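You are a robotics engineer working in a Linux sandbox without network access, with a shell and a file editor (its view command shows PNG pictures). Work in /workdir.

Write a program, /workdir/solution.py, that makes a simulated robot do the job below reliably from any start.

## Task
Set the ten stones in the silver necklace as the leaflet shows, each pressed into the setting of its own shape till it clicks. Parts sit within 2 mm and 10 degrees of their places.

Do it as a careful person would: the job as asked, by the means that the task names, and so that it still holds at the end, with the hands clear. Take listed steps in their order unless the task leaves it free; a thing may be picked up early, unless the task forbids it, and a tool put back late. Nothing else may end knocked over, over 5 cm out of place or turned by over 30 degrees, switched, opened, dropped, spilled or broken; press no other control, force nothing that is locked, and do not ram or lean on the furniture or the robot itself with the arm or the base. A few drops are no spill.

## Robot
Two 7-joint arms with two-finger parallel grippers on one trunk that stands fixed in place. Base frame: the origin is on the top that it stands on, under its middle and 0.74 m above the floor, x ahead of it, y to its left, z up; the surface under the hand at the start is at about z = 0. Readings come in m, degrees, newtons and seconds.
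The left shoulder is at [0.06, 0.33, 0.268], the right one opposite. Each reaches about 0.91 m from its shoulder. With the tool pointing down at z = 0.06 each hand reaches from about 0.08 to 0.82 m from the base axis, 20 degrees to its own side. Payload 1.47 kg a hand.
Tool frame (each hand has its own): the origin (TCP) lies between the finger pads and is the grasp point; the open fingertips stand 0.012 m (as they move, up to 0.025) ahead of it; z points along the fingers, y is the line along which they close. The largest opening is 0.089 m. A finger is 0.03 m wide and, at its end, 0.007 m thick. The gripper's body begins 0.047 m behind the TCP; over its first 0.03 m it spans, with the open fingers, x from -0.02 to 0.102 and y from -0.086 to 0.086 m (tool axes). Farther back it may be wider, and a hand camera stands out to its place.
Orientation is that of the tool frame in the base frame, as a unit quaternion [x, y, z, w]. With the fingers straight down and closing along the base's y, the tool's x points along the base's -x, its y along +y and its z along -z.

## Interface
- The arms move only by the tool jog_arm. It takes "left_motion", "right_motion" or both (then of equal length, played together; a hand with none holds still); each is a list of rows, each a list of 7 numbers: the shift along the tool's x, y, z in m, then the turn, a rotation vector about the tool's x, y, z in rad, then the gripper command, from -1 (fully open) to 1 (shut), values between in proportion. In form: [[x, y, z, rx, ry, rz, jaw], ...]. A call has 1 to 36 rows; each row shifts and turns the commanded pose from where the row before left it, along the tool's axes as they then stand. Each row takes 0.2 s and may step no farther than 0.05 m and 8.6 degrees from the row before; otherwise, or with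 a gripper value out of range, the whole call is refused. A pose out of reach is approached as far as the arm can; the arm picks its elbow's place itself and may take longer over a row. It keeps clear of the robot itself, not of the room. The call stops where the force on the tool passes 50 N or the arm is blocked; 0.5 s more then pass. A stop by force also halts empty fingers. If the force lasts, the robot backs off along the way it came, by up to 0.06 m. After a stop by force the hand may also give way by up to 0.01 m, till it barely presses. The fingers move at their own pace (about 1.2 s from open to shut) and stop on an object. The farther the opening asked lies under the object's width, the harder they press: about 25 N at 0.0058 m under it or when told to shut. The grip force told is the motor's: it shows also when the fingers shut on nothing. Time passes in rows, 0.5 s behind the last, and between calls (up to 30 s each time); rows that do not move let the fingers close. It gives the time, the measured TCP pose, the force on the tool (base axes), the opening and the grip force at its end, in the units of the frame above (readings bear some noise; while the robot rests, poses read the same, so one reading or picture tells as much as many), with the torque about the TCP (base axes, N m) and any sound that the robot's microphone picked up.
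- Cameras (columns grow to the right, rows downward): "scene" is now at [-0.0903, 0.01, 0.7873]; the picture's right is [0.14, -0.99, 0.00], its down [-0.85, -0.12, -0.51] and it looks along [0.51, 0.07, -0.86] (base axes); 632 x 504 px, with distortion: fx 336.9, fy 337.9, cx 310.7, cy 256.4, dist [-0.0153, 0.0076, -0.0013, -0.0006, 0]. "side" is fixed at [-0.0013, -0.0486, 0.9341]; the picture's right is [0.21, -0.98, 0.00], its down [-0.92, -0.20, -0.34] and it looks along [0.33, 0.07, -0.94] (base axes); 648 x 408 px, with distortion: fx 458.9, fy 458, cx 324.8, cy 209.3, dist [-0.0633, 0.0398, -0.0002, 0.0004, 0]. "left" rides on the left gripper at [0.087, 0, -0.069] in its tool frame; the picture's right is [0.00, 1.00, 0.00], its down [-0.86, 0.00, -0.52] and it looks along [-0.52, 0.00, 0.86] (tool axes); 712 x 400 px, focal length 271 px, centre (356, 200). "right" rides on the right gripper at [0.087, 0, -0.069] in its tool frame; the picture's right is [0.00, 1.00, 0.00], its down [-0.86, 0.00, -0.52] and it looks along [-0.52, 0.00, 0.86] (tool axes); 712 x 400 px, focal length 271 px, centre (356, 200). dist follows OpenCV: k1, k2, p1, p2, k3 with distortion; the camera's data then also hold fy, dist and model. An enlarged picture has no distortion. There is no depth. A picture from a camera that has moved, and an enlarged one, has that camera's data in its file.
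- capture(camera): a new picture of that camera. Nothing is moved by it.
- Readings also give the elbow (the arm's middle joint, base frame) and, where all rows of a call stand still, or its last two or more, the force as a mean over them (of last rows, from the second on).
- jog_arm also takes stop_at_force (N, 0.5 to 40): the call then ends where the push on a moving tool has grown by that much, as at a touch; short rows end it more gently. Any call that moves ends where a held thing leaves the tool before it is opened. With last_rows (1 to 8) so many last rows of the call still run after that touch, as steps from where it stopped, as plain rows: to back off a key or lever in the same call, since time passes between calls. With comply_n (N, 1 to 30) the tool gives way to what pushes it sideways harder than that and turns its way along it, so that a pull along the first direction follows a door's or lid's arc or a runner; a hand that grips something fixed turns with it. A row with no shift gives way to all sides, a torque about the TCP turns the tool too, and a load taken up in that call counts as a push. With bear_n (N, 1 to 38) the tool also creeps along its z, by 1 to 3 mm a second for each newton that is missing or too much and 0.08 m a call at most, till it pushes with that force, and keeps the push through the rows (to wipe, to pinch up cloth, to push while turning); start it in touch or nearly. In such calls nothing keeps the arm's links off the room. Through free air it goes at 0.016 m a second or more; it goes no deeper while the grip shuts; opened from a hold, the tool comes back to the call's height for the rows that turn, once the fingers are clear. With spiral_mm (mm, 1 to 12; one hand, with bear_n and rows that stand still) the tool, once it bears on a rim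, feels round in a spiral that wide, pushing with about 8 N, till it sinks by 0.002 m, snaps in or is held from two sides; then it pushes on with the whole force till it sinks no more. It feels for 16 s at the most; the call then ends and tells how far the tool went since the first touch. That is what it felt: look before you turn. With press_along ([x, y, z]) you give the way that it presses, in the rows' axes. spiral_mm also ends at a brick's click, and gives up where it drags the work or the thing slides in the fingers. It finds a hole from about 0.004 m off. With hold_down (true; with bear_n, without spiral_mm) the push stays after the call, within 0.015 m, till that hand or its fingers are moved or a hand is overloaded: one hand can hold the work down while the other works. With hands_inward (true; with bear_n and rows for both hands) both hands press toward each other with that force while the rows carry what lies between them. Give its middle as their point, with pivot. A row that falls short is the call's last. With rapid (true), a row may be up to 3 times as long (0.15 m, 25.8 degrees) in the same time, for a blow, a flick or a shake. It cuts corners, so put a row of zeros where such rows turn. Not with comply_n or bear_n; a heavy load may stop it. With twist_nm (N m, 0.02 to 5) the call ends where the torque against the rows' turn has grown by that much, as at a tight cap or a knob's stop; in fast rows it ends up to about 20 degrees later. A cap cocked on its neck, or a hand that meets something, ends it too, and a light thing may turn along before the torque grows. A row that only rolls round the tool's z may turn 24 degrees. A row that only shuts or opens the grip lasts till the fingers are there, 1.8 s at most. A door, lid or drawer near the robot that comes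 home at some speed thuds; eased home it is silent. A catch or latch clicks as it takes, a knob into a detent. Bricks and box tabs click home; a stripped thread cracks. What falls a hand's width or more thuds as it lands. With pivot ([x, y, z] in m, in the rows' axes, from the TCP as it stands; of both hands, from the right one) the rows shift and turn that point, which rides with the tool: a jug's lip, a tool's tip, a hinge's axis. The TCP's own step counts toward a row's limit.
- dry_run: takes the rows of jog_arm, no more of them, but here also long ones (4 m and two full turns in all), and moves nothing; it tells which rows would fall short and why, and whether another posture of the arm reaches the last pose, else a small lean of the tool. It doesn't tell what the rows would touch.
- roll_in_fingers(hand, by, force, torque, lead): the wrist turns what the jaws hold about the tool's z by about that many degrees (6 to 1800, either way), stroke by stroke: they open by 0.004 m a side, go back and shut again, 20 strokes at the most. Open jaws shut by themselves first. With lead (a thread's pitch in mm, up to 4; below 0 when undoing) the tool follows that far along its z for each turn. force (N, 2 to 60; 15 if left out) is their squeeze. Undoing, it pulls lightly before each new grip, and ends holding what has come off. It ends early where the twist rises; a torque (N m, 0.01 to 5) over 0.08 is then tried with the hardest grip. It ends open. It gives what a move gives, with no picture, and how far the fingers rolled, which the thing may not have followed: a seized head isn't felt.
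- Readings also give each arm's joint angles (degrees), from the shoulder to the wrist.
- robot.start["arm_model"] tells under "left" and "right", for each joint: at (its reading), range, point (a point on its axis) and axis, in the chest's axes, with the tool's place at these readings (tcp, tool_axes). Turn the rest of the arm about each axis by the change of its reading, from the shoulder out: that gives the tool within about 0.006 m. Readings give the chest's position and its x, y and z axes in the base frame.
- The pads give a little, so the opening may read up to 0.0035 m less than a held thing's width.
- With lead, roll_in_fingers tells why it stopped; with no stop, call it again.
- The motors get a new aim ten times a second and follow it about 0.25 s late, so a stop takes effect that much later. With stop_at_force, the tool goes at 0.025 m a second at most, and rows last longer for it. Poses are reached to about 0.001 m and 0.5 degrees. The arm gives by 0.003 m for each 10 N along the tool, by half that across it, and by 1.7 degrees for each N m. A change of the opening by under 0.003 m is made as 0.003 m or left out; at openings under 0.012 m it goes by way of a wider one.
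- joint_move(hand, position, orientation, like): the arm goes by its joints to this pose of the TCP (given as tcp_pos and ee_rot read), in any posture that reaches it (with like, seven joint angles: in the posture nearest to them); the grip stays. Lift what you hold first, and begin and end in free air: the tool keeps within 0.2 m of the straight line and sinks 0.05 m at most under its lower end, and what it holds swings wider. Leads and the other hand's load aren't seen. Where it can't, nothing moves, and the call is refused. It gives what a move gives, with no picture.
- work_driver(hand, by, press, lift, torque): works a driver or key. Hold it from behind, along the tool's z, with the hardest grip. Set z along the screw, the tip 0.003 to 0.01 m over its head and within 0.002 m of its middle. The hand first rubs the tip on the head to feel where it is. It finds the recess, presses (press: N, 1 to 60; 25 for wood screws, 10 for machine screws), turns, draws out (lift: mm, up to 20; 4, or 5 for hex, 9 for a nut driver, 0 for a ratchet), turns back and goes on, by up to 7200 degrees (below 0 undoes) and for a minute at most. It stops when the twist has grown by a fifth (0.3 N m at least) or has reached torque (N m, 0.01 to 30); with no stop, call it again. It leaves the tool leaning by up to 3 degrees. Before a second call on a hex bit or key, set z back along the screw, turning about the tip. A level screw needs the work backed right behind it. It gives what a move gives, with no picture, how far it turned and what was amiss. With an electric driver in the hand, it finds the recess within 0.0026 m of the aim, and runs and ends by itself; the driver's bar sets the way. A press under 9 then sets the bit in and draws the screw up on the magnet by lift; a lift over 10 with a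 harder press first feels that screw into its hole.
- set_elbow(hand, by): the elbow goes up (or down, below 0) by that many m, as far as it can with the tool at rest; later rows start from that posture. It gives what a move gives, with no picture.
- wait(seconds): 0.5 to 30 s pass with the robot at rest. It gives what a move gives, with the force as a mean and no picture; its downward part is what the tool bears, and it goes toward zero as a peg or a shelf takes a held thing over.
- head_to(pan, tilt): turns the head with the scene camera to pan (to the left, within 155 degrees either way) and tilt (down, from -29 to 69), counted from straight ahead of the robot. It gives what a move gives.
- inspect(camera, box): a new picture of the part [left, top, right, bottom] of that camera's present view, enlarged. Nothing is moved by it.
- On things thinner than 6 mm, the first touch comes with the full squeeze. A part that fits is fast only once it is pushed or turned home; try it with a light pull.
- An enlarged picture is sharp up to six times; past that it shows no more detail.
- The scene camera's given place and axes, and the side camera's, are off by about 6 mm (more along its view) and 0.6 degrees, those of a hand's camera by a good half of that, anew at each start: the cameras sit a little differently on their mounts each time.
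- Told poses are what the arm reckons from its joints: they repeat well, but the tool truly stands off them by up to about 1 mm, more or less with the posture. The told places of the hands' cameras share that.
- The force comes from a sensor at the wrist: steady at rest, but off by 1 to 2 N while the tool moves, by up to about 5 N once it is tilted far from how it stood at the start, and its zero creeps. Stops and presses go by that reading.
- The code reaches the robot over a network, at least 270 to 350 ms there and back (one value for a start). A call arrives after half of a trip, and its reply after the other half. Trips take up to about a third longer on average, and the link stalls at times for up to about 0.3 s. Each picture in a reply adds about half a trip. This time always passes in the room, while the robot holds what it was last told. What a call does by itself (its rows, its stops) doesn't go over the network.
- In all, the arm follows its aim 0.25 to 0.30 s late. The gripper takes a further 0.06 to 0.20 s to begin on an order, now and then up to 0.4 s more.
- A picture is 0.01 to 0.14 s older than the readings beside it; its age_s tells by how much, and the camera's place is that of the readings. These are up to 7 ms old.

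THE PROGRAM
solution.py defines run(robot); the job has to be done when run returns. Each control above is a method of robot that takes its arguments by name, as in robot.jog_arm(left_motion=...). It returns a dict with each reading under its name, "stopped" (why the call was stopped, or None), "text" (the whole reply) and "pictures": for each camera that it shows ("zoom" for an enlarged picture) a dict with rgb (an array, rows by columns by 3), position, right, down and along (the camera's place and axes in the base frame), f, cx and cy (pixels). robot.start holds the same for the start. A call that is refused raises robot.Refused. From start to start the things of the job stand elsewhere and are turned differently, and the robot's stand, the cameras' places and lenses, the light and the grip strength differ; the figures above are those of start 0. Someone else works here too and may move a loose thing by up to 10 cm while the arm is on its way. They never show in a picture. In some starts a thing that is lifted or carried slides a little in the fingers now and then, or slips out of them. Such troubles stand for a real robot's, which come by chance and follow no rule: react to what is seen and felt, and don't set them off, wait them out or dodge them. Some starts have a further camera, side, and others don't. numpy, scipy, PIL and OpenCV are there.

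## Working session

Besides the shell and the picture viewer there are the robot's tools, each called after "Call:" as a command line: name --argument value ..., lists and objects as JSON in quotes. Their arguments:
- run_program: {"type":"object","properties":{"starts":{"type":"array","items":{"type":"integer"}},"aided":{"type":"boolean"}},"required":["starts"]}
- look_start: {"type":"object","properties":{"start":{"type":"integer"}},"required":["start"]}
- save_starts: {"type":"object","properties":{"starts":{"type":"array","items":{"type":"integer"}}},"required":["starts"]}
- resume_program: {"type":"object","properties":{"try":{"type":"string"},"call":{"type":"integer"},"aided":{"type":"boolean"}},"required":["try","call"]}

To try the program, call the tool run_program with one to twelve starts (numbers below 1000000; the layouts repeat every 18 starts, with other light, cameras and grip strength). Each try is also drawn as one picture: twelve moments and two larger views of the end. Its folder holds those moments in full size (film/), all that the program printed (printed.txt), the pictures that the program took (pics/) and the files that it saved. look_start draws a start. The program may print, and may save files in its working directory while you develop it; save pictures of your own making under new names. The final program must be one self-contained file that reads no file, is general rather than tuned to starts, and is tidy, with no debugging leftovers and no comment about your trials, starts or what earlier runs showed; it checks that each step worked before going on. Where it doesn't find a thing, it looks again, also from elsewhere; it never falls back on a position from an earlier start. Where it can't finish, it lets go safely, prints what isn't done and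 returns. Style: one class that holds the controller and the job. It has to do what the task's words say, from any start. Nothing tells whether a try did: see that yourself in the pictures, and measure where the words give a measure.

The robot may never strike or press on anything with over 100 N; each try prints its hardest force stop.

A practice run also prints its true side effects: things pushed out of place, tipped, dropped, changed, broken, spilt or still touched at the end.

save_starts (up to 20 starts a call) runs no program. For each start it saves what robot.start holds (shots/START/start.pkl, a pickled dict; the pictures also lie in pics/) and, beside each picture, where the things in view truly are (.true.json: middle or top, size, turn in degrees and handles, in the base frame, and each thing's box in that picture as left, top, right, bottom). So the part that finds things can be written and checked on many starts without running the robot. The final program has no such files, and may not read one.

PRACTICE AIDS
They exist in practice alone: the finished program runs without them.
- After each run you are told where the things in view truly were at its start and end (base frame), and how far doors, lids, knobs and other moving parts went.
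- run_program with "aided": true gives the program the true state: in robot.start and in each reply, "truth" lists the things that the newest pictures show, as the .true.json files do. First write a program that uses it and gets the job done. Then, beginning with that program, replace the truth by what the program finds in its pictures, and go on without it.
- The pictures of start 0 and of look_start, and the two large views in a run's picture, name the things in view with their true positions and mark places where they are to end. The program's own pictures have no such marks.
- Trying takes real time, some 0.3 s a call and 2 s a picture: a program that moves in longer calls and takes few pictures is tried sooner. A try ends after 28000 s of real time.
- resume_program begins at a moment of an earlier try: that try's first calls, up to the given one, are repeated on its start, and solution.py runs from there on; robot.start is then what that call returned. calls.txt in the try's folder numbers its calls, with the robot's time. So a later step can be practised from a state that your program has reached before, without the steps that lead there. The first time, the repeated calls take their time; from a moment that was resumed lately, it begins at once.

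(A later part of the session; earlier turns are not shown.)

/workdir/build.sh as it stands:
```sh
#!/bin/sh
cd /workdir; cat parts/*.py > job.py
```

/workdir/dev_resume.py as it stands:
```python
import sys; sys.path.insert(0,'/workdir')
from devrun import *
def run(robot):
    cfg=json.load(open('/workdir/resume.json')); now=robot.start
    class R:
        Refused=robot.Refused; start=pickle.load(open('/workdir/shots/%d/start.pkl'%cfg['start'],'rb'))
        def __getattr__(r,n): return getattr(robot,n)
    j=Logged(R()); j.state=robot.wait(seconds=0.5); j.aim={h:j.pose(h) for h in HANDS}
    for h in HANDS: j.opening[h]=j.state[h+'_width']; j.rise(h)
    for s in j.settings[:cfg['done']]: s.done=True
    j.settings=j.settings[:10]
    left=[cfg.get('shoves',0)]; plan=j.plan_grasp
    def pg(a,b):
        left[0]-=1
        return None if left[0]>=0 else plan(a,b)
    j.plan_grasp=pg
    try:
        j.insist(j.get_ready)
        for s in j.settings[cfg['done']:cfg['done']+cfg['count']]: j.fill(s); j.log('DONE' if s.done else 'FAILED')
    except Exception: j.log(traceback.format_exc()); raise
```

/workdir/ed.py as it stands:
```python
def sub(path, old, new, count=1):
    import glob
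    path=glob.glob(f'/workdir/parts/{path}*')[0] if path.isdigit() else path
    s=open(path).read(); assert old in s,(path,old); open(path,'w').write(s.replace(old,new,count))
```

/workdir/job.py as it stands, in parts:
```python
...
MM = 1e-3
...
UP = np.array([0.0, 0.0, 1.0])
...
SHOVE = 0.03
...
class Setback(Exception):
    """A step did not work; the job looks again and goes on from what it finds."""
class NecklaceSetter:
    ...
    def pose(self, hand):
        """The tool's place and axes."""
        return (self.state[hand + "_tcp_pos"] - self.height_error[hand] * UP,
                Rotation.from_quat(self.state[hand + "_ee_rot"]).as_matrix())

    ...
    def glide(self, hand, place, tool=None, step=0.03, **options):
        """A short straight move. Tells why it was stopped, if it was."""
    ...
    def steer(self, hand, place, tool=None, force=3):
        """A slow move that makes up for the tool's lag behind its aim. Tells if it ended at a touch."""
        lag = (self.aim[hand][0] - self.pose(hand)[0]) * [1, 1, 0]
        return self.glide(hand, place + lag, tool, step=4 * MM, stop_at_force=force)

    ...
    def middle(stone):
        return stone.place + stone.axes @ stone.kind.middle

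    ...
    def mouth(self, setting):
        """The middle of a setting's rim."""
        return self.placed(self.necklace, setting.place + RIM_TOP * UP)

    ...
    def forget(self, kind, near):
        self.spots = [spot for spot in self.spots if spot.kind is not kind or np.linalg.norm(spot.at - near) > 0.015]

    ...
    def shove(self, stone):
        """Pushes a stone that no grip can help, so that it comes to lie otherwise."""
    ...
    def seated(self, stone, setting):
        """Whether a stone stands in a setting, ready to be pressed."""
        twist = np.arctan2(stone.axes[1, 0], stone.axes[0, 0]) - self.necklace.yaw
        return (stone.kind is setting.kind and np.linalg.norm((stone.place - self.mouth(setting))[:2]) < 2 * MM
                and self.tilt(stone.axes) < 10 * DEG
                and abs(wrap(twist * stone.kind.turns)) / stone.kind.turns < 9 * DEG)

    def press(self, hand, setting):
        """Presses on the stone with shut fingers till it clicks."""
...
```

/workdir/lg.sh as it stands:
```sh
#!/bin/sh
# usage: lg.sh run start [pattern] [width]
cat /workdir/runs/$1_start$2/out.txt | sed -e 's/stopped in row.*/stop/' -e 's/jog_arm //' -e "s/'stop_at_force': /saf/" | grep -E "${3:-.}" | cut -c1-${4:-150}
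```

```bash
cd /workdir; cat > e_fast.py <<'EOF'
from ed import sub
sub('60','''    def press(self, hand, setting):
        """Presses on the stone with shut fingers till it clicks."""''','''    def press(self, hand, setting, fast=False):
        """Presses on the stone with shut fingers till it clicks. One that has withstood a pull need not click again."""''')
sub('60','''        if not self.clicked:
            raise Setback(f"the {kind.name} did not click")
        self.finish(setting)

    def finish(self, setting):
        setting.done, self.clicked = True, False
        self.forget(setting.kind, self.mouth(setting))
''','''        if not (self.clicked or fast):
            raise Setback(f"the {kind.name} did not click")
        setting.done, self.clicked = True, False
        self.forget(kind, self.mouth(setting))
''')
sub('60','''            if self.seated(stone, setting):
                self.finish(setting)
''','''            if stone.kind is not setting.kind or np.linalg.norm((self.middle(stone) - mouth)[:2]) > stone.kind.radius:
                raise Setback(f"the {stone.kind.name} does not come up")
            self.press(grasp.hand, setting, fast=True)
''')
sub('60','''        if self.steer(hand, shove.pose[0]):
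            if self.pose(hand)[0][2] > shove.pose[0][2] + 5 * MM:
                raise Setback(f"the fingers do not get down to the {stone.kind.name}")
            self.glide(hand, self.pose(hand)[0] - MM * UP)
        self.glide(hand, self.aim[hand][0] + SHOVE * shove.way, step=4 * MM, stop_at_force=12)
''','''        on_top = self.steer(hand, shove.pose[0])
        if self.pose(hand)[0][2] > shove.pose[0][2] + 5 * MM:
            raise Setback(f"the fingers do not get down to the {stone.kind.name}")
        if on_top:
            self.glide(hand, self.pose(hand)[0] - MM * UP)
        self.glide(hand, self.aim[hand][0] + SHOVE * shove.way, step=4 * MM, stop_at_force=12 if on_top else 4)
''')
EOF
python e_fast.py; ./build.sh; grep -n "finish" job.py ksim.py devrun.py; awk 'length>120' job.py; cp dev_resume.py solution.py; echo '{"start":3017,"done":8,"count":2}' > resume.json
```

```text
job.py:948:        """The stones that a picture shows outside the finished settings: their kinds and rough middles."""
```

Call:
save_starts --starts '[3017]'

```text
shots/3017: start.pkl, pics/000_scene.true.json, pics/000_right.true.json, pics/000_left.true.json, pics/000_side.true.json
```

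Call:
resume_program --try "044_start3017" --call 520 --aided true

```text
start 3017: the program ran to its end; ended at 1107 s after 113 calls; force stops 0; side effects: none; picture: runs/046_start3017/film.png
truly, at the start (base frame, m): large oval turquoise middle [0.347, 0.219, 0.015], turned -90.0 degrees; amber drop middle [0.297, -0.246, 0.014], turned -179.0 degrees; oval amethyst middle [0.269, -0.136, 0.011], turned -159.0 degrees; oval amethyst middle [0.208, 0.236, 0.014], turned -93.0 degrees; square jade middle [0.298, 0.195, 0.014], turned 154.0 degrees; square jade middle [0.336, -0.235, 0.014], turned -90.0 degrees; six-sided lapis middle [0.248, -0.192, 0.014], turned -53.0 degrees; six-sided lapis middle [0.278, 0.321, 0.006], turned 107.0 degrees; round carnelian middle [0.375, 0.3, 0.014], turned -143.0 degrees; round carnelian middle [0.381, -0.215, 0.006], turned -162.0 degrees; necklace leaflet middle [0.558, 0.009, 0.133], turned -91.0 degrees; cream stone pad middle [0.291, 0.249, 0.004], turned -90.0 degrees; silver necklace middle [0.31, 0.02, 0.013], turned -90.0 degrees; grey stone pad middle [0.28, -0.205, 0.004], turned -90.0 degrees
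truly, at the end (base frame, m): large oval turquoise middle [0.256, 0.02, 0.028], turned -91.0 degrees; amber drop middle [0.214, 0.02, 0.028], turned -90.0 degrees; oval amethyst middle [0.267, -0.018, 0.028], turned -89.0 degrees; oval amethyst middle [0.267, 0.058, 0.028], turned -92.0 degrees; square jade middle [0.287, 0.085, 0.027], turned 180.0 degrees; square jade middle [0.287, -0.045, 0.027], turned -90.0 degrees; six-sided lapis middle [0.314, -0.061, 0.028], turned -90.0 degrees; six-sided lapis middle [0.314, 0.101, 0.028], turned 150.0 degrees; round carnelian middle [0.345, 0.107, 0.028], turned 172.0 degrees; round carnelian middle [0.345, -0.067, 0.028], turned -122.0 degrees; silver necklace middle [0.31, 0.02, 0.013], turned -90.0 degrees; grey stone pad middle [0.28, -0.205, 0.004], turned -90.0 degrees; necklace leaflet middle [0.558, 0.009, 0.133], turned -91.0 degrees; cream stone pad middle [0.291, 0.249, 0.004], turned -90.0 degrees
```

```bash
cd /workdir; ./lg.sh 046 3017 . 150 | awk '/== work/{f=1} f' | head -40
```

```text
45 982s == work carnelian [35.3 87.2  0. ]
57 1002s pose right carnelian [344.6 109.1  22.5] tilt 21 yaw -41 sup 0.75 patch 4.3 lead 2.7 TRUE d[-1. -1. -0.] tilt 0 yaw 262.0
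59 1006s pose right carnelian [346.2 109.3  22.4] tilt 19 yaw -136 sup 0.76 patch 4.4 lead 4.3 TRUE d[-0. -0. -0.] tilt 0 yaw 262.0
59 1006s pick right cost 4.7 pitch 0 w 14.0 play -0.0 x -10.0 depth 2.0 RELEASE -10
63 1019s   refit [ 0.2  0.1 -0. ] spin -0.5 sup 0.87 patch 5.7 TRUE d[-1. -0. -0.] tilt 0 yaw 262.0
66 1024s   width 14.0 held [-7.6  0.  28.9]
67 1024s     {saf4} z 51.6 [0.2, 0.0, 0.1] stop
67 1026s   let go [346.5 109.3  22.4] tilt 19 yaw -136.2 off [ 0.5  2.  -2.5] w 14.0
72 1032s     {saf3} z 58.2 [0.4, 0.2, 0.4] stop
75 1041s DONE
75 1041s == work carnelian [ 35.3 -87.2   0. ]
87 1064s pose left carnelian [ 381.5 -215.     0.1] tilt 1 yaw -114 sup 0.92 patch 1.1 lead 9.9 TRUE d[-0. -0. -0.] tilt 0 yaw -72.0
87 1064s pick left cost 3.5 pitch 0 w 14.0 play 0.0 x 8.0 depth 2.8 
91 1074s   refit [ 0.3  0.1 -0. ] spin -0.0 sup 0.89 patch 16.6 TRUE d[-0. -0. -0.] tilt 0 yaw -72.0
94 1080s   width 14.0 held [ 8.6 -0.  29. ]
99 1087s   necklace [310.4  20.9] rise -0.9 yaw 0.06 142
100 1087s   slide [ 0.1 -0.   0. ]
104 1094s   let go [345.7 -66.5  23. ] tilt 0 yaw -74.9 off [-0.1 -0.2 -0.9] w 14.0
107 1097s   refit [ 0.7 -0.1 -0. ] spin -0.2 sup 0.97 patch 11.4 TRUE d[-0. -0. -0.] tilt 0 yaw -32.0
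110 1101s     {saf3} z 59.0 [-0.5, 0.3, 1.4] stop
111 1103s     {'bear_n': 27} z 57.3 [-5.7, 6.7, 28.9] heard: snap
112 1107s DONE
```

```bash
cd /workdir; ./build.sh; cp job.py solution.py; cp job.py job_v6.py; python -c "import ast;ast.parse(open('solution.py').read())"; awk 'length>120' solution.py | wc -l; md5sum solution.py
```

```text
0
a23d5b89520e3e7fe9817a012d8a4a3b  solution.py
```

Call:
run_program --starts '[3018,3019,3020,3021,3022,3023,3024,3025,3026,3029,3032,3035]'

```text
start 3018: the program ran to its end; ended at 862 s after 501 calls; force stops 0; side effects: none; picture: runs/047_start3018/film.png
truly, at the start (base frame, m): large oval turquoise middle [0.317, 0.154, 0.015], turned 21.0 degrees; amber drop middle [0.281, -0.181, 0.01], turned 6.0 degrees; oval amethyst middle [0.227, -0.264, 0.014], turned -141.0 degrees; oval amethyst middle [0.221, 0.27, 0.006], turned 126.0 degrees; square jade middle [0.224, 0.166, 0.014], turned 38.0 degrees; square jade middle [0.286, -0.285, 0.014], turned -90.0 degrees; six-sided lapis middle [0.179, -0.276, 0.014], turned 7.0 degrees; six-sided lapis middle [0.322, 0.267, 0.006], turned 166.0 degrees; round carnelian middle [0.13, 0.133, 0.006], turned -147.0 degrees; round carnelian middle [0.216, -0.33, 0.006], turned 11.0 degrees; necklace leaflet middle [0.514, 0.038, 0.133], turned -88.0 degrees; cream stone pad middle [0.23, 0.195, 0.004], turned -90.0 degrees; grey stone pad middle [0.23, -0.255, 0.004], turned -90.0 degrees; silver necklace middle [0.26, -0.03, 0.013], turned -90.0 degrees
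truly, at the end (base frame, m): large oval turquoise middle [0.206, -0.03, 0.028], turned -90.0 degrees; amber drop middle [0.164, -0.03, 0.028], turned -90.0 degrees; oval amethyst middle [0.217, -0.068, 0.028], turned -90.0 degrees; oval amethyst middle [0.217, 0.008, 0.028], turned -90.0 degrees; square jade middle [0.237, 0.035, 0.027], turned 1.0 degrees; square jade middle [0.237, -0.095, 0.027], turned -90.0 degrees; six-sided lapis middle [0.264, -0.111, 0.028], turned 90.0 degrees; six-sided lapis middle [0.264, 0.051, 0.028], turned -150.0 degrees; round carnelian middle [0.295, 0.057, 0.028], turned -73.0 degrees; round carnelian middle [0.295, -0.117, 0.028], turned 1.0 degrees
All ten stones are set.

start 3019: the program ran to its end; ended at 832 s after 487 calls; force stops 0; side effects: none; picture: runs/047_start3019/film.png
truly, at the start (base frame, m): large oval turquoise middle [0.394, 0.224, 0.015], turned -99.0 degrees; amber drop middle [0.356, -0.186, 0.014], turned -54.0 degrees; oval amethyst middle [0.36, -0.139, 0.01], turned -41.0 degrees; oval amethyst middle [0.298, 0.305, 0.014], turned 136.0 degrees; square jade middle [0.267, 0.23, 0.014], turned -90.0 degrees; square jade middle [0.391, -0.242, 0.014], turned -95.0 degrees; six-sided lapis middle [0.299, -0.24, 0.014], turned 104.0 degrees; six-sided lapis middle [0.365, 0.316, 0.009], turned -149.0 degrees; round carnelian middle [0.228, 0.222, 0.006], turned 151.0 degrees; round carnelian middle [0.461, -0.196, 0.007], turned 85.0 degrees; silver necklace middle [0.36, 0.02, 0.013], turned -90.0 degrees; grey stone pad middle [0.337, -0.208, 0.004], turned -95.0 degrees; necklace leaflet middle [0.631, 0.007, 0.133], turned -90.0 degrees; cream stone pad middle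 [0.33, 0.245, 0.004], turned -90.0 degrees
truly, at the end (base frame, m): large oval turquoise middle [0.306, 0.02, 0.028], turned -90.0 degrees; amber drop middle [0.264, 0.02, 0.028], turned -90.0 degrees; oval amethyst middle [0.317, 0.058, 0.028], turned -91.0 degrees; oval amethyst middle [0.317, -0.018, 0.028], turned 88.0 degrees; square jade middle [0.337, 0.085, 0.027], turned -90.0 degrees; square jade middle [0.337, -0.045, 0.027], turned 0.0 degrees; six-sided lapis middle [0.364, -0.061, 0.028], turned 90.0 degrees; six-sided lapis middle [0.364, 0.101, 0.028], turned -30.0 degrees; round carnelian middle [0.395, 0.107, 0.028], turned -112.0 degrees; round carnelian middle [0.395, -0.067, 0.028], turned 8.0 degrees
All ten stones are set.

start 3020: the program ran to its end; ended at 893 s after 526 calls; force stops 0; side effects: none; picture: runs/047_start3020/film.png
truly, at the start (base frame, m): large oval turquoise middle [0.195, 0.165, 0.015], turned -90.0 degrees; amber drop middle [0.25, -0.28, 0.014], turned -42.0 degrees; oval amethyst middle [0.294, -0.263, 0.014], turned 108.0 degrees; oval amethyst middle [0.382, 0.264, 0.01], turned 175.0 degrees; square jade middle [0.251, 0.189, 0.014], turned 33.0 degrees; square jade middle [0.336, -0.285, 0.014], turned -90.0 degrees; six-sided lapis middle [0.224, -0.225, 0.014], turned -70.0 degrees; six-sided lapis middle [0.371, 0.221, 0.014], turned -94.0 degrees; round carnelian middle [0.334, 0.272, 0.006], turned 93.0 degrees; round carnelian middle [0.234, -0.331, 0.007], turned -3.0 degrees; necklace leaflet middle [0.563, -0.062, 0.133], turned -87.0 degrees; cream stone pad middle [0.282, 0.207, 0.004], turned -96.0 degrees; silver necklace middle [0.31, -0.03, 0.013], turned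 -90.0 degrees; grey stone pad middle [0.28, -0.255, 0.004], turned -90.0 degrees
truly, at the end (base frame, m): large oval turquoise middle [0.256, -0.03, 0.028], turned -91.0 degrees; amber drop middle [0.214, -0.03, 0.028], turned -90.0 degrees; oval amethyst middle [0.267, 0.008, 0.028], turned -90.0 degrees; oval amethyst middle [0.267, -0.068, 0.028], turned 91.0 degrees; square jade middle [0.287, 0.035, 0.027], turned 0.0 degrees; square jade middle [0.287, -0.095, 0.027], turned -90.0 degrees; six-sided lapis middle [0.314, -0.111, 0.028], turned 150.0 degrees; six-sided lapis middle [0.314, 0.051, 0.028], turned -29.0 degrees; round carnelian middle [0.345, 0.057, 0.028], turned 161.0 degrees; round carnelian middle [0.345, -0.117, 0.028], turned 112.0 degrees
Setback: the fingers did not close on the carnelian
Setback: the carnelian is not where it was
All ten stones are set.

start 3021: the program ran to its end; ended at 914 s after 547 calls; force stops 0; side effects: none; picture: runs/047_start3021/film.png
truly, at the start (base frame, m): large oval turquoise middle [0.354, 0.16, 0.015], turned 17.0 degrees; amber drop middle [0.278, -0.25, 0.014], turned 143.0 degrees; oval amethyst middle [0.325, -0.211, 0.014], turned -137.0 degrees; oval amethyst middle [0.206, 0.214, 0.014], turned -21.0 degrees; square jade middle [0.305, 0.165, 0.014], turned -17.0 degrees; square jade middle [0.335, -0.267, 0.014], turned -86.0 degrees; six-sided lapis middle [0.229, -0.233, 0.014], turned -102.0 degrees; six-sided lapis middle [0.243, 0.268, 0.006], turned -5.0 degrees; round carnelian middle [0.394, 0.23, 0.006], turned 12.0 degrees; round carnelian middle [0.373, -0.189, 0.006], turned -118.0 degrees; silver necklace middle [0.31, -0.03, 0.013],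 turned -90.0 degrees; grey stone pad middle [0.277, -0.242, 0.004], turned -86.0 degrees; necklace leaflet middle [0.554, 0.101, 0.133], turned -88.0 degrees; cream stone pad middle [0.287, 0.197, 0.004], turned -89.0 degrees
truly, at the end (base frame, m): large oval turquoise middle [0.256, -0.03, 0.028], turned -89.0 degrees; amber drop middle [0.214, -0.03, 0.028], turned -90.0 degrees; oval amethyst middle [0.267, -0.068, 0.028], turned -90.0 degrees; oval amethyst middle [0.267, 0.008, 0.028], turned -89.0 degrees; square jade middle [0.287, 0.035, 0.027], turned 0.0 degrees; square jade middle [0.287, -0.095, 0.027], turned -180.0 degrees; six-sided lapis middle [0.314, -0.111, 0.028], turned 90.0 degrees; six-sided lapis middle [0.314, 0.051, 0.028], turned -90.0 degrees; round carnelian middle [0.345, 0.057, 0.028], turned -174.0 degrees; round carnelian middle [0.345, -0.117, 0.028], turned -90.0 degrees
Setback: the lapis has turned in the fingers
All ten stones are set.

start 3022: the program ran to its end; ended at 1167 s after 685 calls; force stops 0; side effects: none; picture: runs/047_start3022/film.png
truly, at the start (base frame, m): large oval turquoise middle [0.223, 0.285, 0.015], turned 163.0 degrees; amber drop middle [0.253, -0.131, 0.009], turned 50.0 degrees; oval amethyst middle [0.231, -0.253, 0.014], turned -83.0 degrees; oval amethyst middle [0.13, 0.178, 0.01], turned 136.0 degrees; square jade middle [0.272, 0.246, 0.014], turned -141.0 degrees; square jade middle [0.286, -0.235, 0.014], turned -90.0 degrees; six-sided lapis middle [0.204, -0.162, 0.014], turned 174.0 degrees; six-sided lapis middle [0.124, 0.223, 0.008], turned 80.0 degrees; round carnelian middle [0.332, 0.238, 0.006], turned 67.0 degrees; round carnelian middle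 [0.285, -0.197, 0.014], turned -129.0 degrees; necklace leaflet middle [0.51, -0.04, 0.133], turned -87.0 degrees; silver necklace middle [0.26, 0.02, 0.013], turned -90.0 degrees; grey stone pad middle [0.23, -0.205, 0.004], turned -90.0 degrees; cream stone pad middle [0.223, 0.238, 0.004], turned -88.0 degrees
truly, at the end (base frame, m): large oval turquoise middle [0.206, 0.02, 0.028], turned 91.0 degrees; amber drop middle [0.164, 0.02, 0.028], turned -91.0 degrees; oval amethyst middle [0.217, -0.018, 0.028], turned 90.0 degrees; oval amethyst middle [0.217, 0.058, 0.028], turned 89.0 degrees; square jade middle [0.237, 0.085, 0.027], turned 0.0 degrees; square jade middle [0.237, -0.045, 0.027], turned -90.0 degrees; six-sided lapis middle [0.264, -0.061, 0.028], turned 150.0 degrees; six-sided lapis middle [0.264, 0.101, 0.028], turned -90.0 degrees; round carnelian middle [0.295, 0.107, 0.028], turned 35.0 degrees; round carnelian middle [0.295, -0.067, 0.028], turned 142.0 degrees
Setback: the amber does not enter its setting
Setback: the amber does not enter its setting
Setback: the amber does not enter its setting
Setback: the right arm finds no free way
Setback: the jade does not enter its setting
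All ten stones are set.

start 3023: the program ran to its end; ended at 786 s after 483 calls; force stops 0; side effects: none; picture: runs/047_start3023/film.png
truly, at the start (base frame, m): large oval turquoise middle [0.365, 0.338, 0.015], turned 125.0 degrees; amber drop middle [0.329, -0.075, 0.014], turned -104.0 degrees; oval amethyst middle [0.23, -0.079, 0.014], turned 146.0 degrees; oval amethyst middle [0.247, 0.407, 0.014], turned 141.0 degrees; square jade middle [0.302, 0.319, 0.014], turned 129.0 degrees; square jade middle [0.341, -0.133, 0.014], turned -88.0 degrees; six-sided lapis middle [0.215, -0.032, 0.008], turned -178.0 degrees; six-sided lapis middle [0.382, 0.271, 0.006], turned 166.0 degrees; round carnelian middle [0.382, 0.419, 0.006], turned -172.0 degrees; round carnelian middle [0.267, -0.162, 0.014], turned 115.0 degrees; necklace leaflet middle [0.567, 0.176, 0.133], turned -88.0 degrees; silver necklace middle [0.31, 0.12, 0.013], turned -90.0 degrees; grey stone pad middle [0.284, -0.105, 0.004], turned -88.0 degrees; cream stone pad middle [0.28, 0.345, 0.004], turned -90.0 degrees
truly, at the end (base frame, m): large oval turquoise middle [0.256, 0.12, 0.028], turned 90.0 degrees; amber drop middle [0.214, 0.12, 0.028], turned -90.0 degrees; oval amethyst middle [0.267, 0.158, 0.028], turned 90.0 degrees; oval amethyst middle [0.267, 0.082, 0.028], turned 89.0 degrees; square jade middle [0.287, 0.185, 0.027], turned 90.0 degrees; square jade middle [0.287, 0.056, 0.027], turned 180.0 degrees; six-sided lapis middle [0.314, 0.039, 0.028], turned 150.0 degrees; six-sided lapis middle [0.314, 0.201, 0.028], turned 90.0 degrees; round carnelian middle [0.345, 0.207, 0.028], turned -143.0 degrees; round carnelian middle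 [0.345, 0.033, 0.028], turned 131.0 degrees
Setback: the lapis does not enter its setting
All ten stones are set.

start 3024: the program ran to its end; ended at 751 s after 446 calls; force stops 0; side effects: none; picture: runs/047_start3024/film.png
truly, at the start (base frame, m): large oval turquoise middle [0.246, 0.187, 0.015], turned -120.0 degrees; amber drop middle [0.381, -0.13, 0.006], turned 93.0 degrees; oval amethyst middle [0.341, -0.226, 0.014], turned -103.0 degrees; oval amethyst middle [0.233, 0.319, 0.006], turned 96.0 degrees; square jade middle [0.321, 0.169, 0.006], turned -42.0 degrees; square jade middle [0.386, -0.235, 0.014], turned -90.0 degrees; six-sided lapis middle [0.301, -0.235, 0.014], turned 82.0 degrees; six-sided lapis middle [0.323, 0.304, 0.014], turned 78.0 degrees; round carnelian middle [0.428, 0.266, 0.006], turned -73.0 degrees; round carnelian middle [0.431, -0.164, 0.007], turned -79.0 degrees; cream stone pad middle [0.33, 0.245, 0.004], turned -90.0 degrees; grey stone pad middle [0.33, -0.205, 0.004], turned -90.0 degrees; silver necklace middle [0.36, 0.02, 0.013], turned -90.0 degrees; necklace leaflet middle [0.619, -0.001, 0.133], turned -91.0 degrees
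truly, at the end (base frame, m): large oval turquoise middle [0.306, 0.02, 0.028], turned 90.0 degrees; amber drop middle [0.264, 0.02, 0.028], turned -90.0 degrees; oval amethyst middle [0.317, -0.018, 0.028], turned -88.0 degrees; oval amethyst middle [0.317, 0.058, 0.028], turned 89.0 degrees; square jade middle [0.337, 0.085, 0.027], turned 0.0 degrees; square jade middle [0.337, -0.045, 0.027], turned 0.0 degrees; six-sided lapis middle [0.364, -0.061, 0.028], turned 30.0 degrees; six-sided lapis middle [0.364, 0.101, 0.028], turned 150.0 degrees; round carnelian middle [0.395, 0.107, 0.028], turned -161.0 degrees; round carnelian middle [0.395, -0.067, 0.028], turned -37.0 degrees
All ten stones are set.

start 3025: the program ran to its end; ended at 944 s after 549 calls; force stops 0; side effects: none; picture: runs/047_start3025/film.png
truly, at the start (base frame, m): large oval turquoise middle [0.293, 0.268, 0.007], turned -102.0 degrees; amber drop middle [0.303, -0.243, 0.014], turned -16.0 degrees; oval amethyst middle [0.263, -0.31, 0.014], turned -95.0 degrees; oval amethyst middle [0.237, 0.249, 0.014], turned 89.0 degrees; square jade middle [0.306, 0.124, 0.01], turned 43.0 degrees; square jade middle [0.336, -0.285, 0.014], turned -90.0 degrees; six-sided lapis middle [0.281, -0.18, 0.006], turned -147.0 degrees; six-sided lapis middle [0.197, 0.15, 0.014], turned 43.0 degrees; round carnelian middle [0.357, 0.104, 0.006], turned -61.0 degrees; round carnelian middle [0.336, -0.225, 0.014], turned -80.0 degrees; necklace leaflet middle [0.569, -0.027, 0.133], turned -88.0 degrees; cream stone pad middle [0.273, 0.192, 0.004], turned -88.0 degrees; silver necklace middle [0.31, -0.03, 0.013], turned -90.0 degrees; grey stone pad middle [0.28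, -0.255, 0.004], turned -90.0 degrees
truly, at the end (base frame, m): large oval turquoise middle [0.256, -0.03, 0.028], turned -90.0 degrees; amber drop middle [0.214, -0.03, 0.028], turned -90.0 degrees; oval amethyst middle [0.267, -0.068, 0.028], turned -90.0 degrees; oval amethyst middle [0.267, 0.008, 0.028], turned 91.0 degrees; square jade middle [0.287, 0.035, 0.027], turned 90.0 degrees; square jade middle [0.287, -0.095, 0.027], turned -180.0 degrees; six-sided lapis middle [0.314, -0.111, 0.028], turned 90.0 degrees; six-sided lapis middle [0.314, 0.051, 0.028], turned 30.0 degrees; round carnelian middle [0.345, 0.057, 0.028], turned -58.0 degrees; round carnelian middle [0.345, -0.117, 0.028], turned -64.0 degrees
Setback: the views of the carnelian do not agree
All ten stones are set.

start 3026: the program ran to its end; ended at 897 s after 532 calls; force stops 0; side effects: none; picture: runs/047_start3026/film.png
truly, at the start (base frame, m): large oval turquoise middle [0.427, 0.178, 0.007], turned 117.0 degrees; amber drop middle [0.344, -0.188, 0.014], turned -75.0 degrees; oval amethyst middle [0.27, -0.117, 0.006], turned -85.0 degrees; oval amethyst middle [0.403, 0.315, 0.014], turned -123.0 degrees; square jade middle [0.273, 0.253, 0.014], turned -77.0 degrees; square jade middle [0.386, -0.235, 0.014], turned -90.0 degrees; six-sided lapis middle [0.338, -0.233, 0.014], turned -16.0 degrees; six-sided lapis middle [0.216, 0.309, 0.006], turned 88.0 degrees; round carnelian middle [0.248, 0.217, 0.014], turned 14.0 degrees; round carnelian middle [0.423, -0.277, 0.006], turned -169.0 degrees; necklace leaflet middle [0.608, -0.053, 0.133], turned -92.0 degrees; silver necklace middle [0.36, 0.02, 0.013], turned -90.0 degrees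; grey stone pad middle [0.33, -0.205, 0.004], turned -90.0 degrees; cream stone pad middle [0.325, 0.266, 0.004], turned -93.0 degrees
truly, at the end (base frame, m): large oval turquoise middle [0.306, 0.02, 0.028], turned 91.0 degrees; amber drop middle [0.264, 0.02, 0.028], turned -90.0 degrees; oval amethyst middle [0.317, 0.058, 0.028], turned 89.0 degrees; oval amethyst middle [0.317, -0.018, 0.028], turned -90.0 degrees; square jade middle [0.337, 0.085, 0.027], turned -90.0 degrees; square jade middle [0.337, -0.045, 0.027], turned -90.0 degrees; six-sided lapis middle [0.364, -0.061, 0.028], turned -30.0 degrees; six-sided lapis middle [0.364, 0.101, 0.028], turned 30.0 degrees; round carnelian middle [0.395, 0.107, 0.028], turned 4.0 degrees; round carnelian middle [0.395, -0.067, 0.028], turned -15.0 degrees
Setback: the turquoise does not enter its setting
All ten stones are set.

start 3029: the program ran to its end; ended at 920 s after 550 calls; force stops 0; side effects: none; picture: runs/047_start3029/film.png
truly, at the start (base frame, m): large oval turquoise middle [0.286, 0.215, 0.015], turned -90.0 degrees; amber drop middle [0.24, -0.239, 0.014], turned -118.0 degrees; oval amethyst middle [0.204, -0.141, 0.014], turned 67.0 degrees; oval amethyst middle [0.131, 0.171, 0.006], turned -178.0 degrees; square jade middle [0.232, 0.22, 0.014], turned 162.0 degrees; square jade middle [0.291, -0.243, 0.014], turned -97.0 degrees; six-sided lapis middle [0.206, -0.185, 0.014], turned 114.0 degrees; six-sided lapis middle [0.177, 0.283, 0.014], turned 119.0 degrees; round carnelian middle [0.33, 0.207, 0.006], turned 41.0 degrees; round carnelian middle [0.178, -0.276, 0.007], turned -9.0 degrees; necklace leaflet middle [0.533, 0.039, 0.133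], turned -90.0 degrees; silver necklace middle [0.26, 0.02, 0.013], turned -90.0 degrees; grey stone pad middle [0.239, -0.206, 0.004], turned -97.0 degrees; cream stone pad middle [0.23, 0.245, 0.004], turned -90.0 degrees
truly, at the end (base frame, m): large oval turquoise middle [0.206, 0.02, 0.028], turned -91.0 degrees; amber drop middle [0.164, 0.02, 0.028], turned -90.0 degrees; oval amethyst middle [0.217, -0.018, 0.028], turned 92.0 degrees; oval amethyst middle [0.217, 0.058, 0.028], turned 90.0 degrees; square jade middle [0.237, 0.085, 0.027], turned -180.0 degrees; square jade middle [0.237, -0.045, 0.027], turned -180.0 degrees; six-sided lapis middle [0.264, -0.061, 0.028], turned -30.0 degrees; six-sided lapis middle [0.264, 0.101, 0.028], turned -150.0 degrees; round carnelian middle [0.295, 0.107, 0.028], turned 135.0 degrees; round carnelian middle [0.295, -0.067, 0.028], turned -140.0 degrees
Setback: the jade is not where it was
All ten stones are set.

start 3032: the program ran to its end; ended at 987 s after 603 calls; force stops 0; side effects: none; picture: runs/047_start3032/film.png
truly, at the start (base frame, m): large oval turquoise middle [0.201, 0.183, 0.015], turned -63.0 degrees; amber drop middle [0.213, -0.253, 0.014], turned -47.0 degrees; oval amethyst middle [0.175, -0.278, 0.014], turned -35.0 degrees; oval amethyst middle [0.132, 0.135, 0.01], turned -71.0 degrees; square jade middle [0.226, 0.135, 0.014], turned -36.0 degrees; square jade middle [0.296, -0.329, 0.014], turned -79.0 degrees; six-sided lapis middle [0.269, -0.216, 0.006], turned 67.0 degrees; six-sided lapis middle [0.308, 0.217, 0.006], turned -98.0 degrees; round carnelian middle [0.262, 0.211, 0.007], turned -179.0 degrees; round carnelian middle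 [0.325, -0.316, 0.014], turned -162.0 degrees; necklace leaflet middle [0.51, -0.111, 0.133], turned -91.0 degrees; silver necklace middle [0.26, -0.08, 0.013], turned -90.0 degrees; cream stone pad middle [0.227, 0.136, 0.004], turned -88.0 degrees; grey stone pad middle [0.235, -0.31, 0.004], turned -79.0 degrees
truly, at the end (base frame, m): large oval turquoise middle [0.206, -0.08, 0.028], turned -91.0 degrees; amber drop middle [0.164, -0.08, 0.028], turned -90.0 degrees; oval amethyst middle [0.217, -0.118, 0.028], turned -90.0 degrees; oval amethyst middle [0.217, -0.042, 0.028], turned -90.0 degrees; square jade middle [0.237, -0.015, 0.027], turned -90.0 degrees; square jade middle [0.237, -0.145, 0.027], turned 0.0 degrees; six-sided lapis middle [0.264, 0.001, 0.028], turned -150.0 degrees; six-sided lapis middle [0.264, -0.161, 0.028], turned 90.0 degrees; round carnelian middle [0.295, 0.007, 0.028], turned 77.0 degrees; round carnelian middle [0.295, -0.167, 0.028], turned -152.0 degrees
All ten stones are set.

start 3035: the program ran to its end; ended at 811 s after 479 calls; force stops 0; side effects: none; picture: runs/047_start3035/film.png
truly, at the start (base frame, m): large oval turquoise middle [0.347, 0.219, 0.015], turned -90.0 degrees; amber drop middle [0.297, -0.246, 0.014], turned -179.0 degrees; oval amethyst middle [0.269, -0.136, 0.011], turned -159.0 degrees; oval amethyst middle [0.208, 0.236, 0.014], turned -93.0 degrees; square jade middle [0.298, 0.195, 0.014], turned 154.0 degrees; square jade middle [0.336, -0.235, 0.014], turned -90.0 degrees; six-sided lapis middle [0.248, -0.192, 0.014], turned -53.0 degrees; six-sided lapis middle [0.278, 0.321, 0.006], turned 107.0 degrees; round carnelian middle [0.375, 0.3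, 0.014], turned -143.0 degrees; round carnelian middle [0.381, -0.215, 0.006], turned -162.0 degrees; necklace leaflet middle [0.558, 0.009, 0.133], turned -91.0 degrees; silver necklace middle [0.31, 0.02, 0.013], turned -90.0 degrees; grey stone pad middle [0.28, -0.205, 0.004], turned -90.0 degrees; cream stone pad middle [0.291, 0.249, 0.004], turned -90.0 degrees
truly, at the end (base frame, m): large oval turquoise middle [0.256, 0.02, 0.028], turned -91.0 degrees; amber drop middle [0.214, 0.02, 0.028], turned -90.0 degrees; oval amethyst middle [0.267, 0.058, 0.028], turned -90.0 degrees; oval amethyst middle [0.267, -0.018, 0.028], turned -91.0 degrees; square jade middle [0.287, 0.085, 0.027], turned 180.0 degrees; square jade middle [0.287, -0.045, 0.027], turned -90.0 degrees; six-sided lapis middle [0.314, -0.061, 0.028], turned -30.0 degrees; six-sided lapis middle [0.314, 0.101, 0.028], turned 90.0 degrees; round carnelian middle [0.345, 0.107, 0.028], turned 86.0 degrees; round carnelian middle [0.345, -0.067, 0.028], turned -119.0 degrees
Setback: the jade is not where it was
All ten stones are set.
```

```bash
cd /workdir; md5sum solution.py runs/047_start3035/solution.py; grep -nE "open\(|pickle|truth|imwrite|devrun|workdir" solution.py; for d in runs/047_*; do echo "${d#runs/047_}: $(tr '\n' '|' < $d/printed.txt | sed 's/Setback: //g' | cut -c1-220)"; done; echo; grep -lE "slipped|left the tool" runs/044_*/printed.txt | wc -l; grep -lE "slipped|left the tool" runs/047_*/printed.txt | wc -l
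```

```text
a23d5b89520e3e7fe9817a012d8a4a3b  solution.py
a23d5b89520e3e7fe9817a012d8a4a3b  runs/047_start3035/solution.py
start3018: All ten stones are set.|
start3019: All ten stones are set.|
start3020: the fingers did not close on the carnelian|the carnelian is not where it was|All ten stones are set.|
start3021: the lapis has turned in the fingers|All ten stones are set.|
start3022: the amber does not enter its setting|the amber does not enter its setting|the amber does not enter its setting|the right arm finds no free way|the jade does not enter its setting|All ten stones are set.|
start3023: the lapis does not enter its setting|All ten stones are set.|
start3024: All ten stones are set.|
start3025: the views of the carnelian do not agree|All ten stones are set.|
start3026: the turquoise does not enter its setting|All ten stones are set.|
start3029: the jade is not where it was|All ten stones are set.|
start3032: All ten stones are set.|
start3035: the jade is not where it was|All ten stones are set.|

6
0
```

View /workdir/runs/047_start3022/film.png

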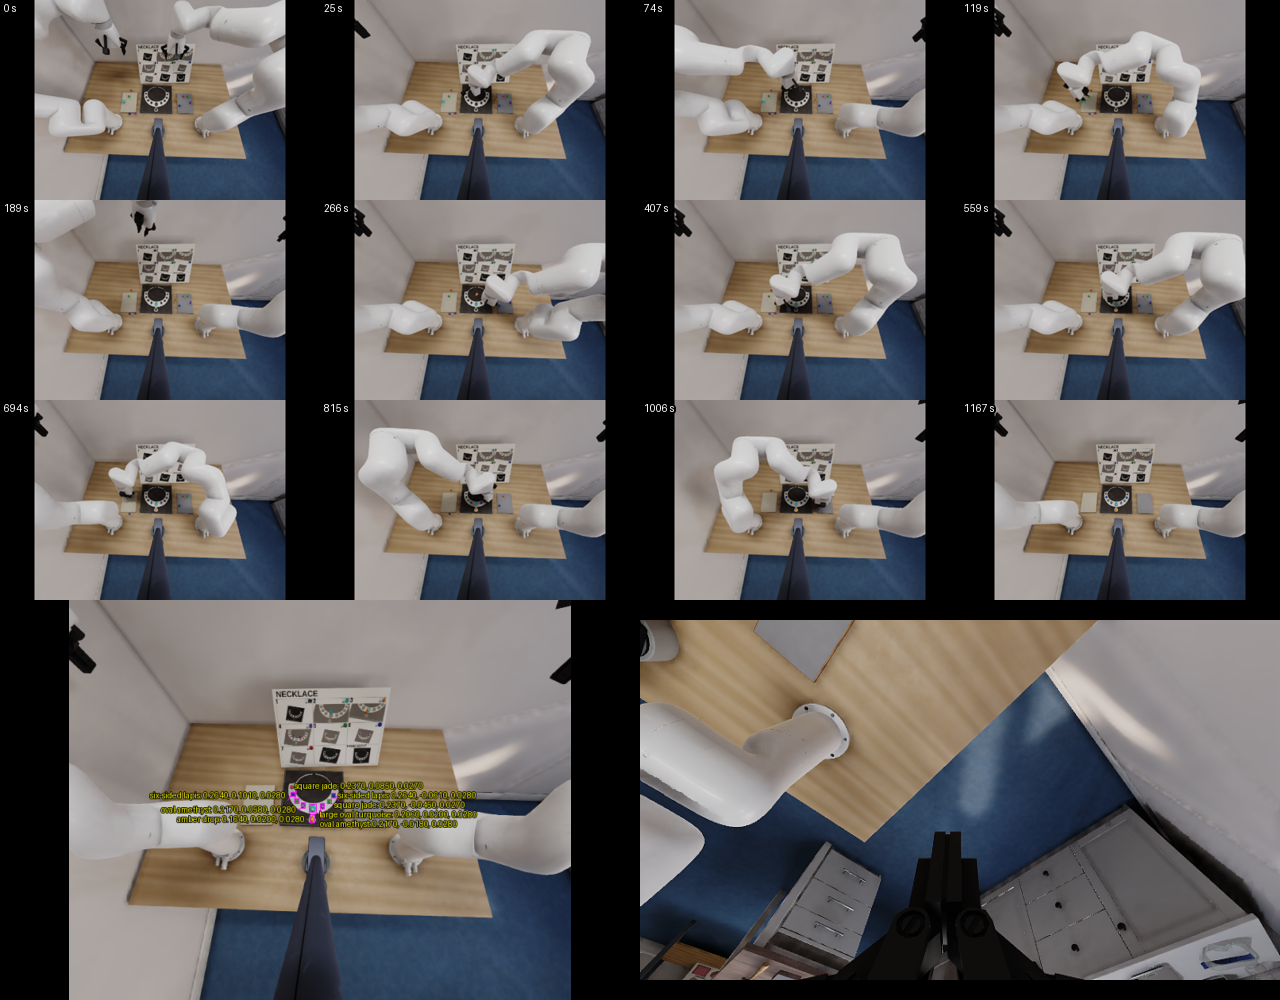

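```bash
cd /workdir && md5sum solution.py job_v6.py && python3 -c "import ast;ast.parse(open('solution.py').read());print('parses')" && grep -nE "open\(|truth|pickle|imwrite|\.save\(" solution.py | head; grep -cE "^class " solution.py; ls -d runs/047_*
```

```text
a23d5b89520e3e7fe9817a012d8a4a3b  solution.py
a23d5b89520e3e7fe9817a012d8a4a3b  job_v6.py
parses
2
runs/047_start3018
runs/047_start3019
runs/047_start3020
runs/047_start3021
runs/047_start3022
runs/047_start3023
runs/047_start3024
runs/047_start3025
runs/047_start3026
runs/047_start3029
runs/047_start3032
runs/047_start3035
```

```bash
cd /workdir && grep -nE -A4 "^class " solution.py; grep -nE "^def " solution.py; wc -l solution.py
```

```text
160:class Setback(Exception):
161-    """A step did not work; the job looks again and goes on from what it finds."""
162-
163-
164:class NecklaceSetter:
165-    """The controller of both arms, the finding of things in pictures, and the job."""
166-
167-    def __init__(self, robot):
168-        self.robot = robot
52:def unit(vector):
56:def turn(vector):
61:def pointing_down(yaw, pitch=0.0):
66:def stands(target, offsets, height):
72:def above(pose):
78:def wrap(angle):
82:def oval(long, short):
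87:def hull(points):
92:def spread(corners, count):
103:def kind_of_stone(name, outline, crown, peak, turns, colour, places):
127:def dome(wall, height):
1626:def run(robot):
1627 solution.py
```

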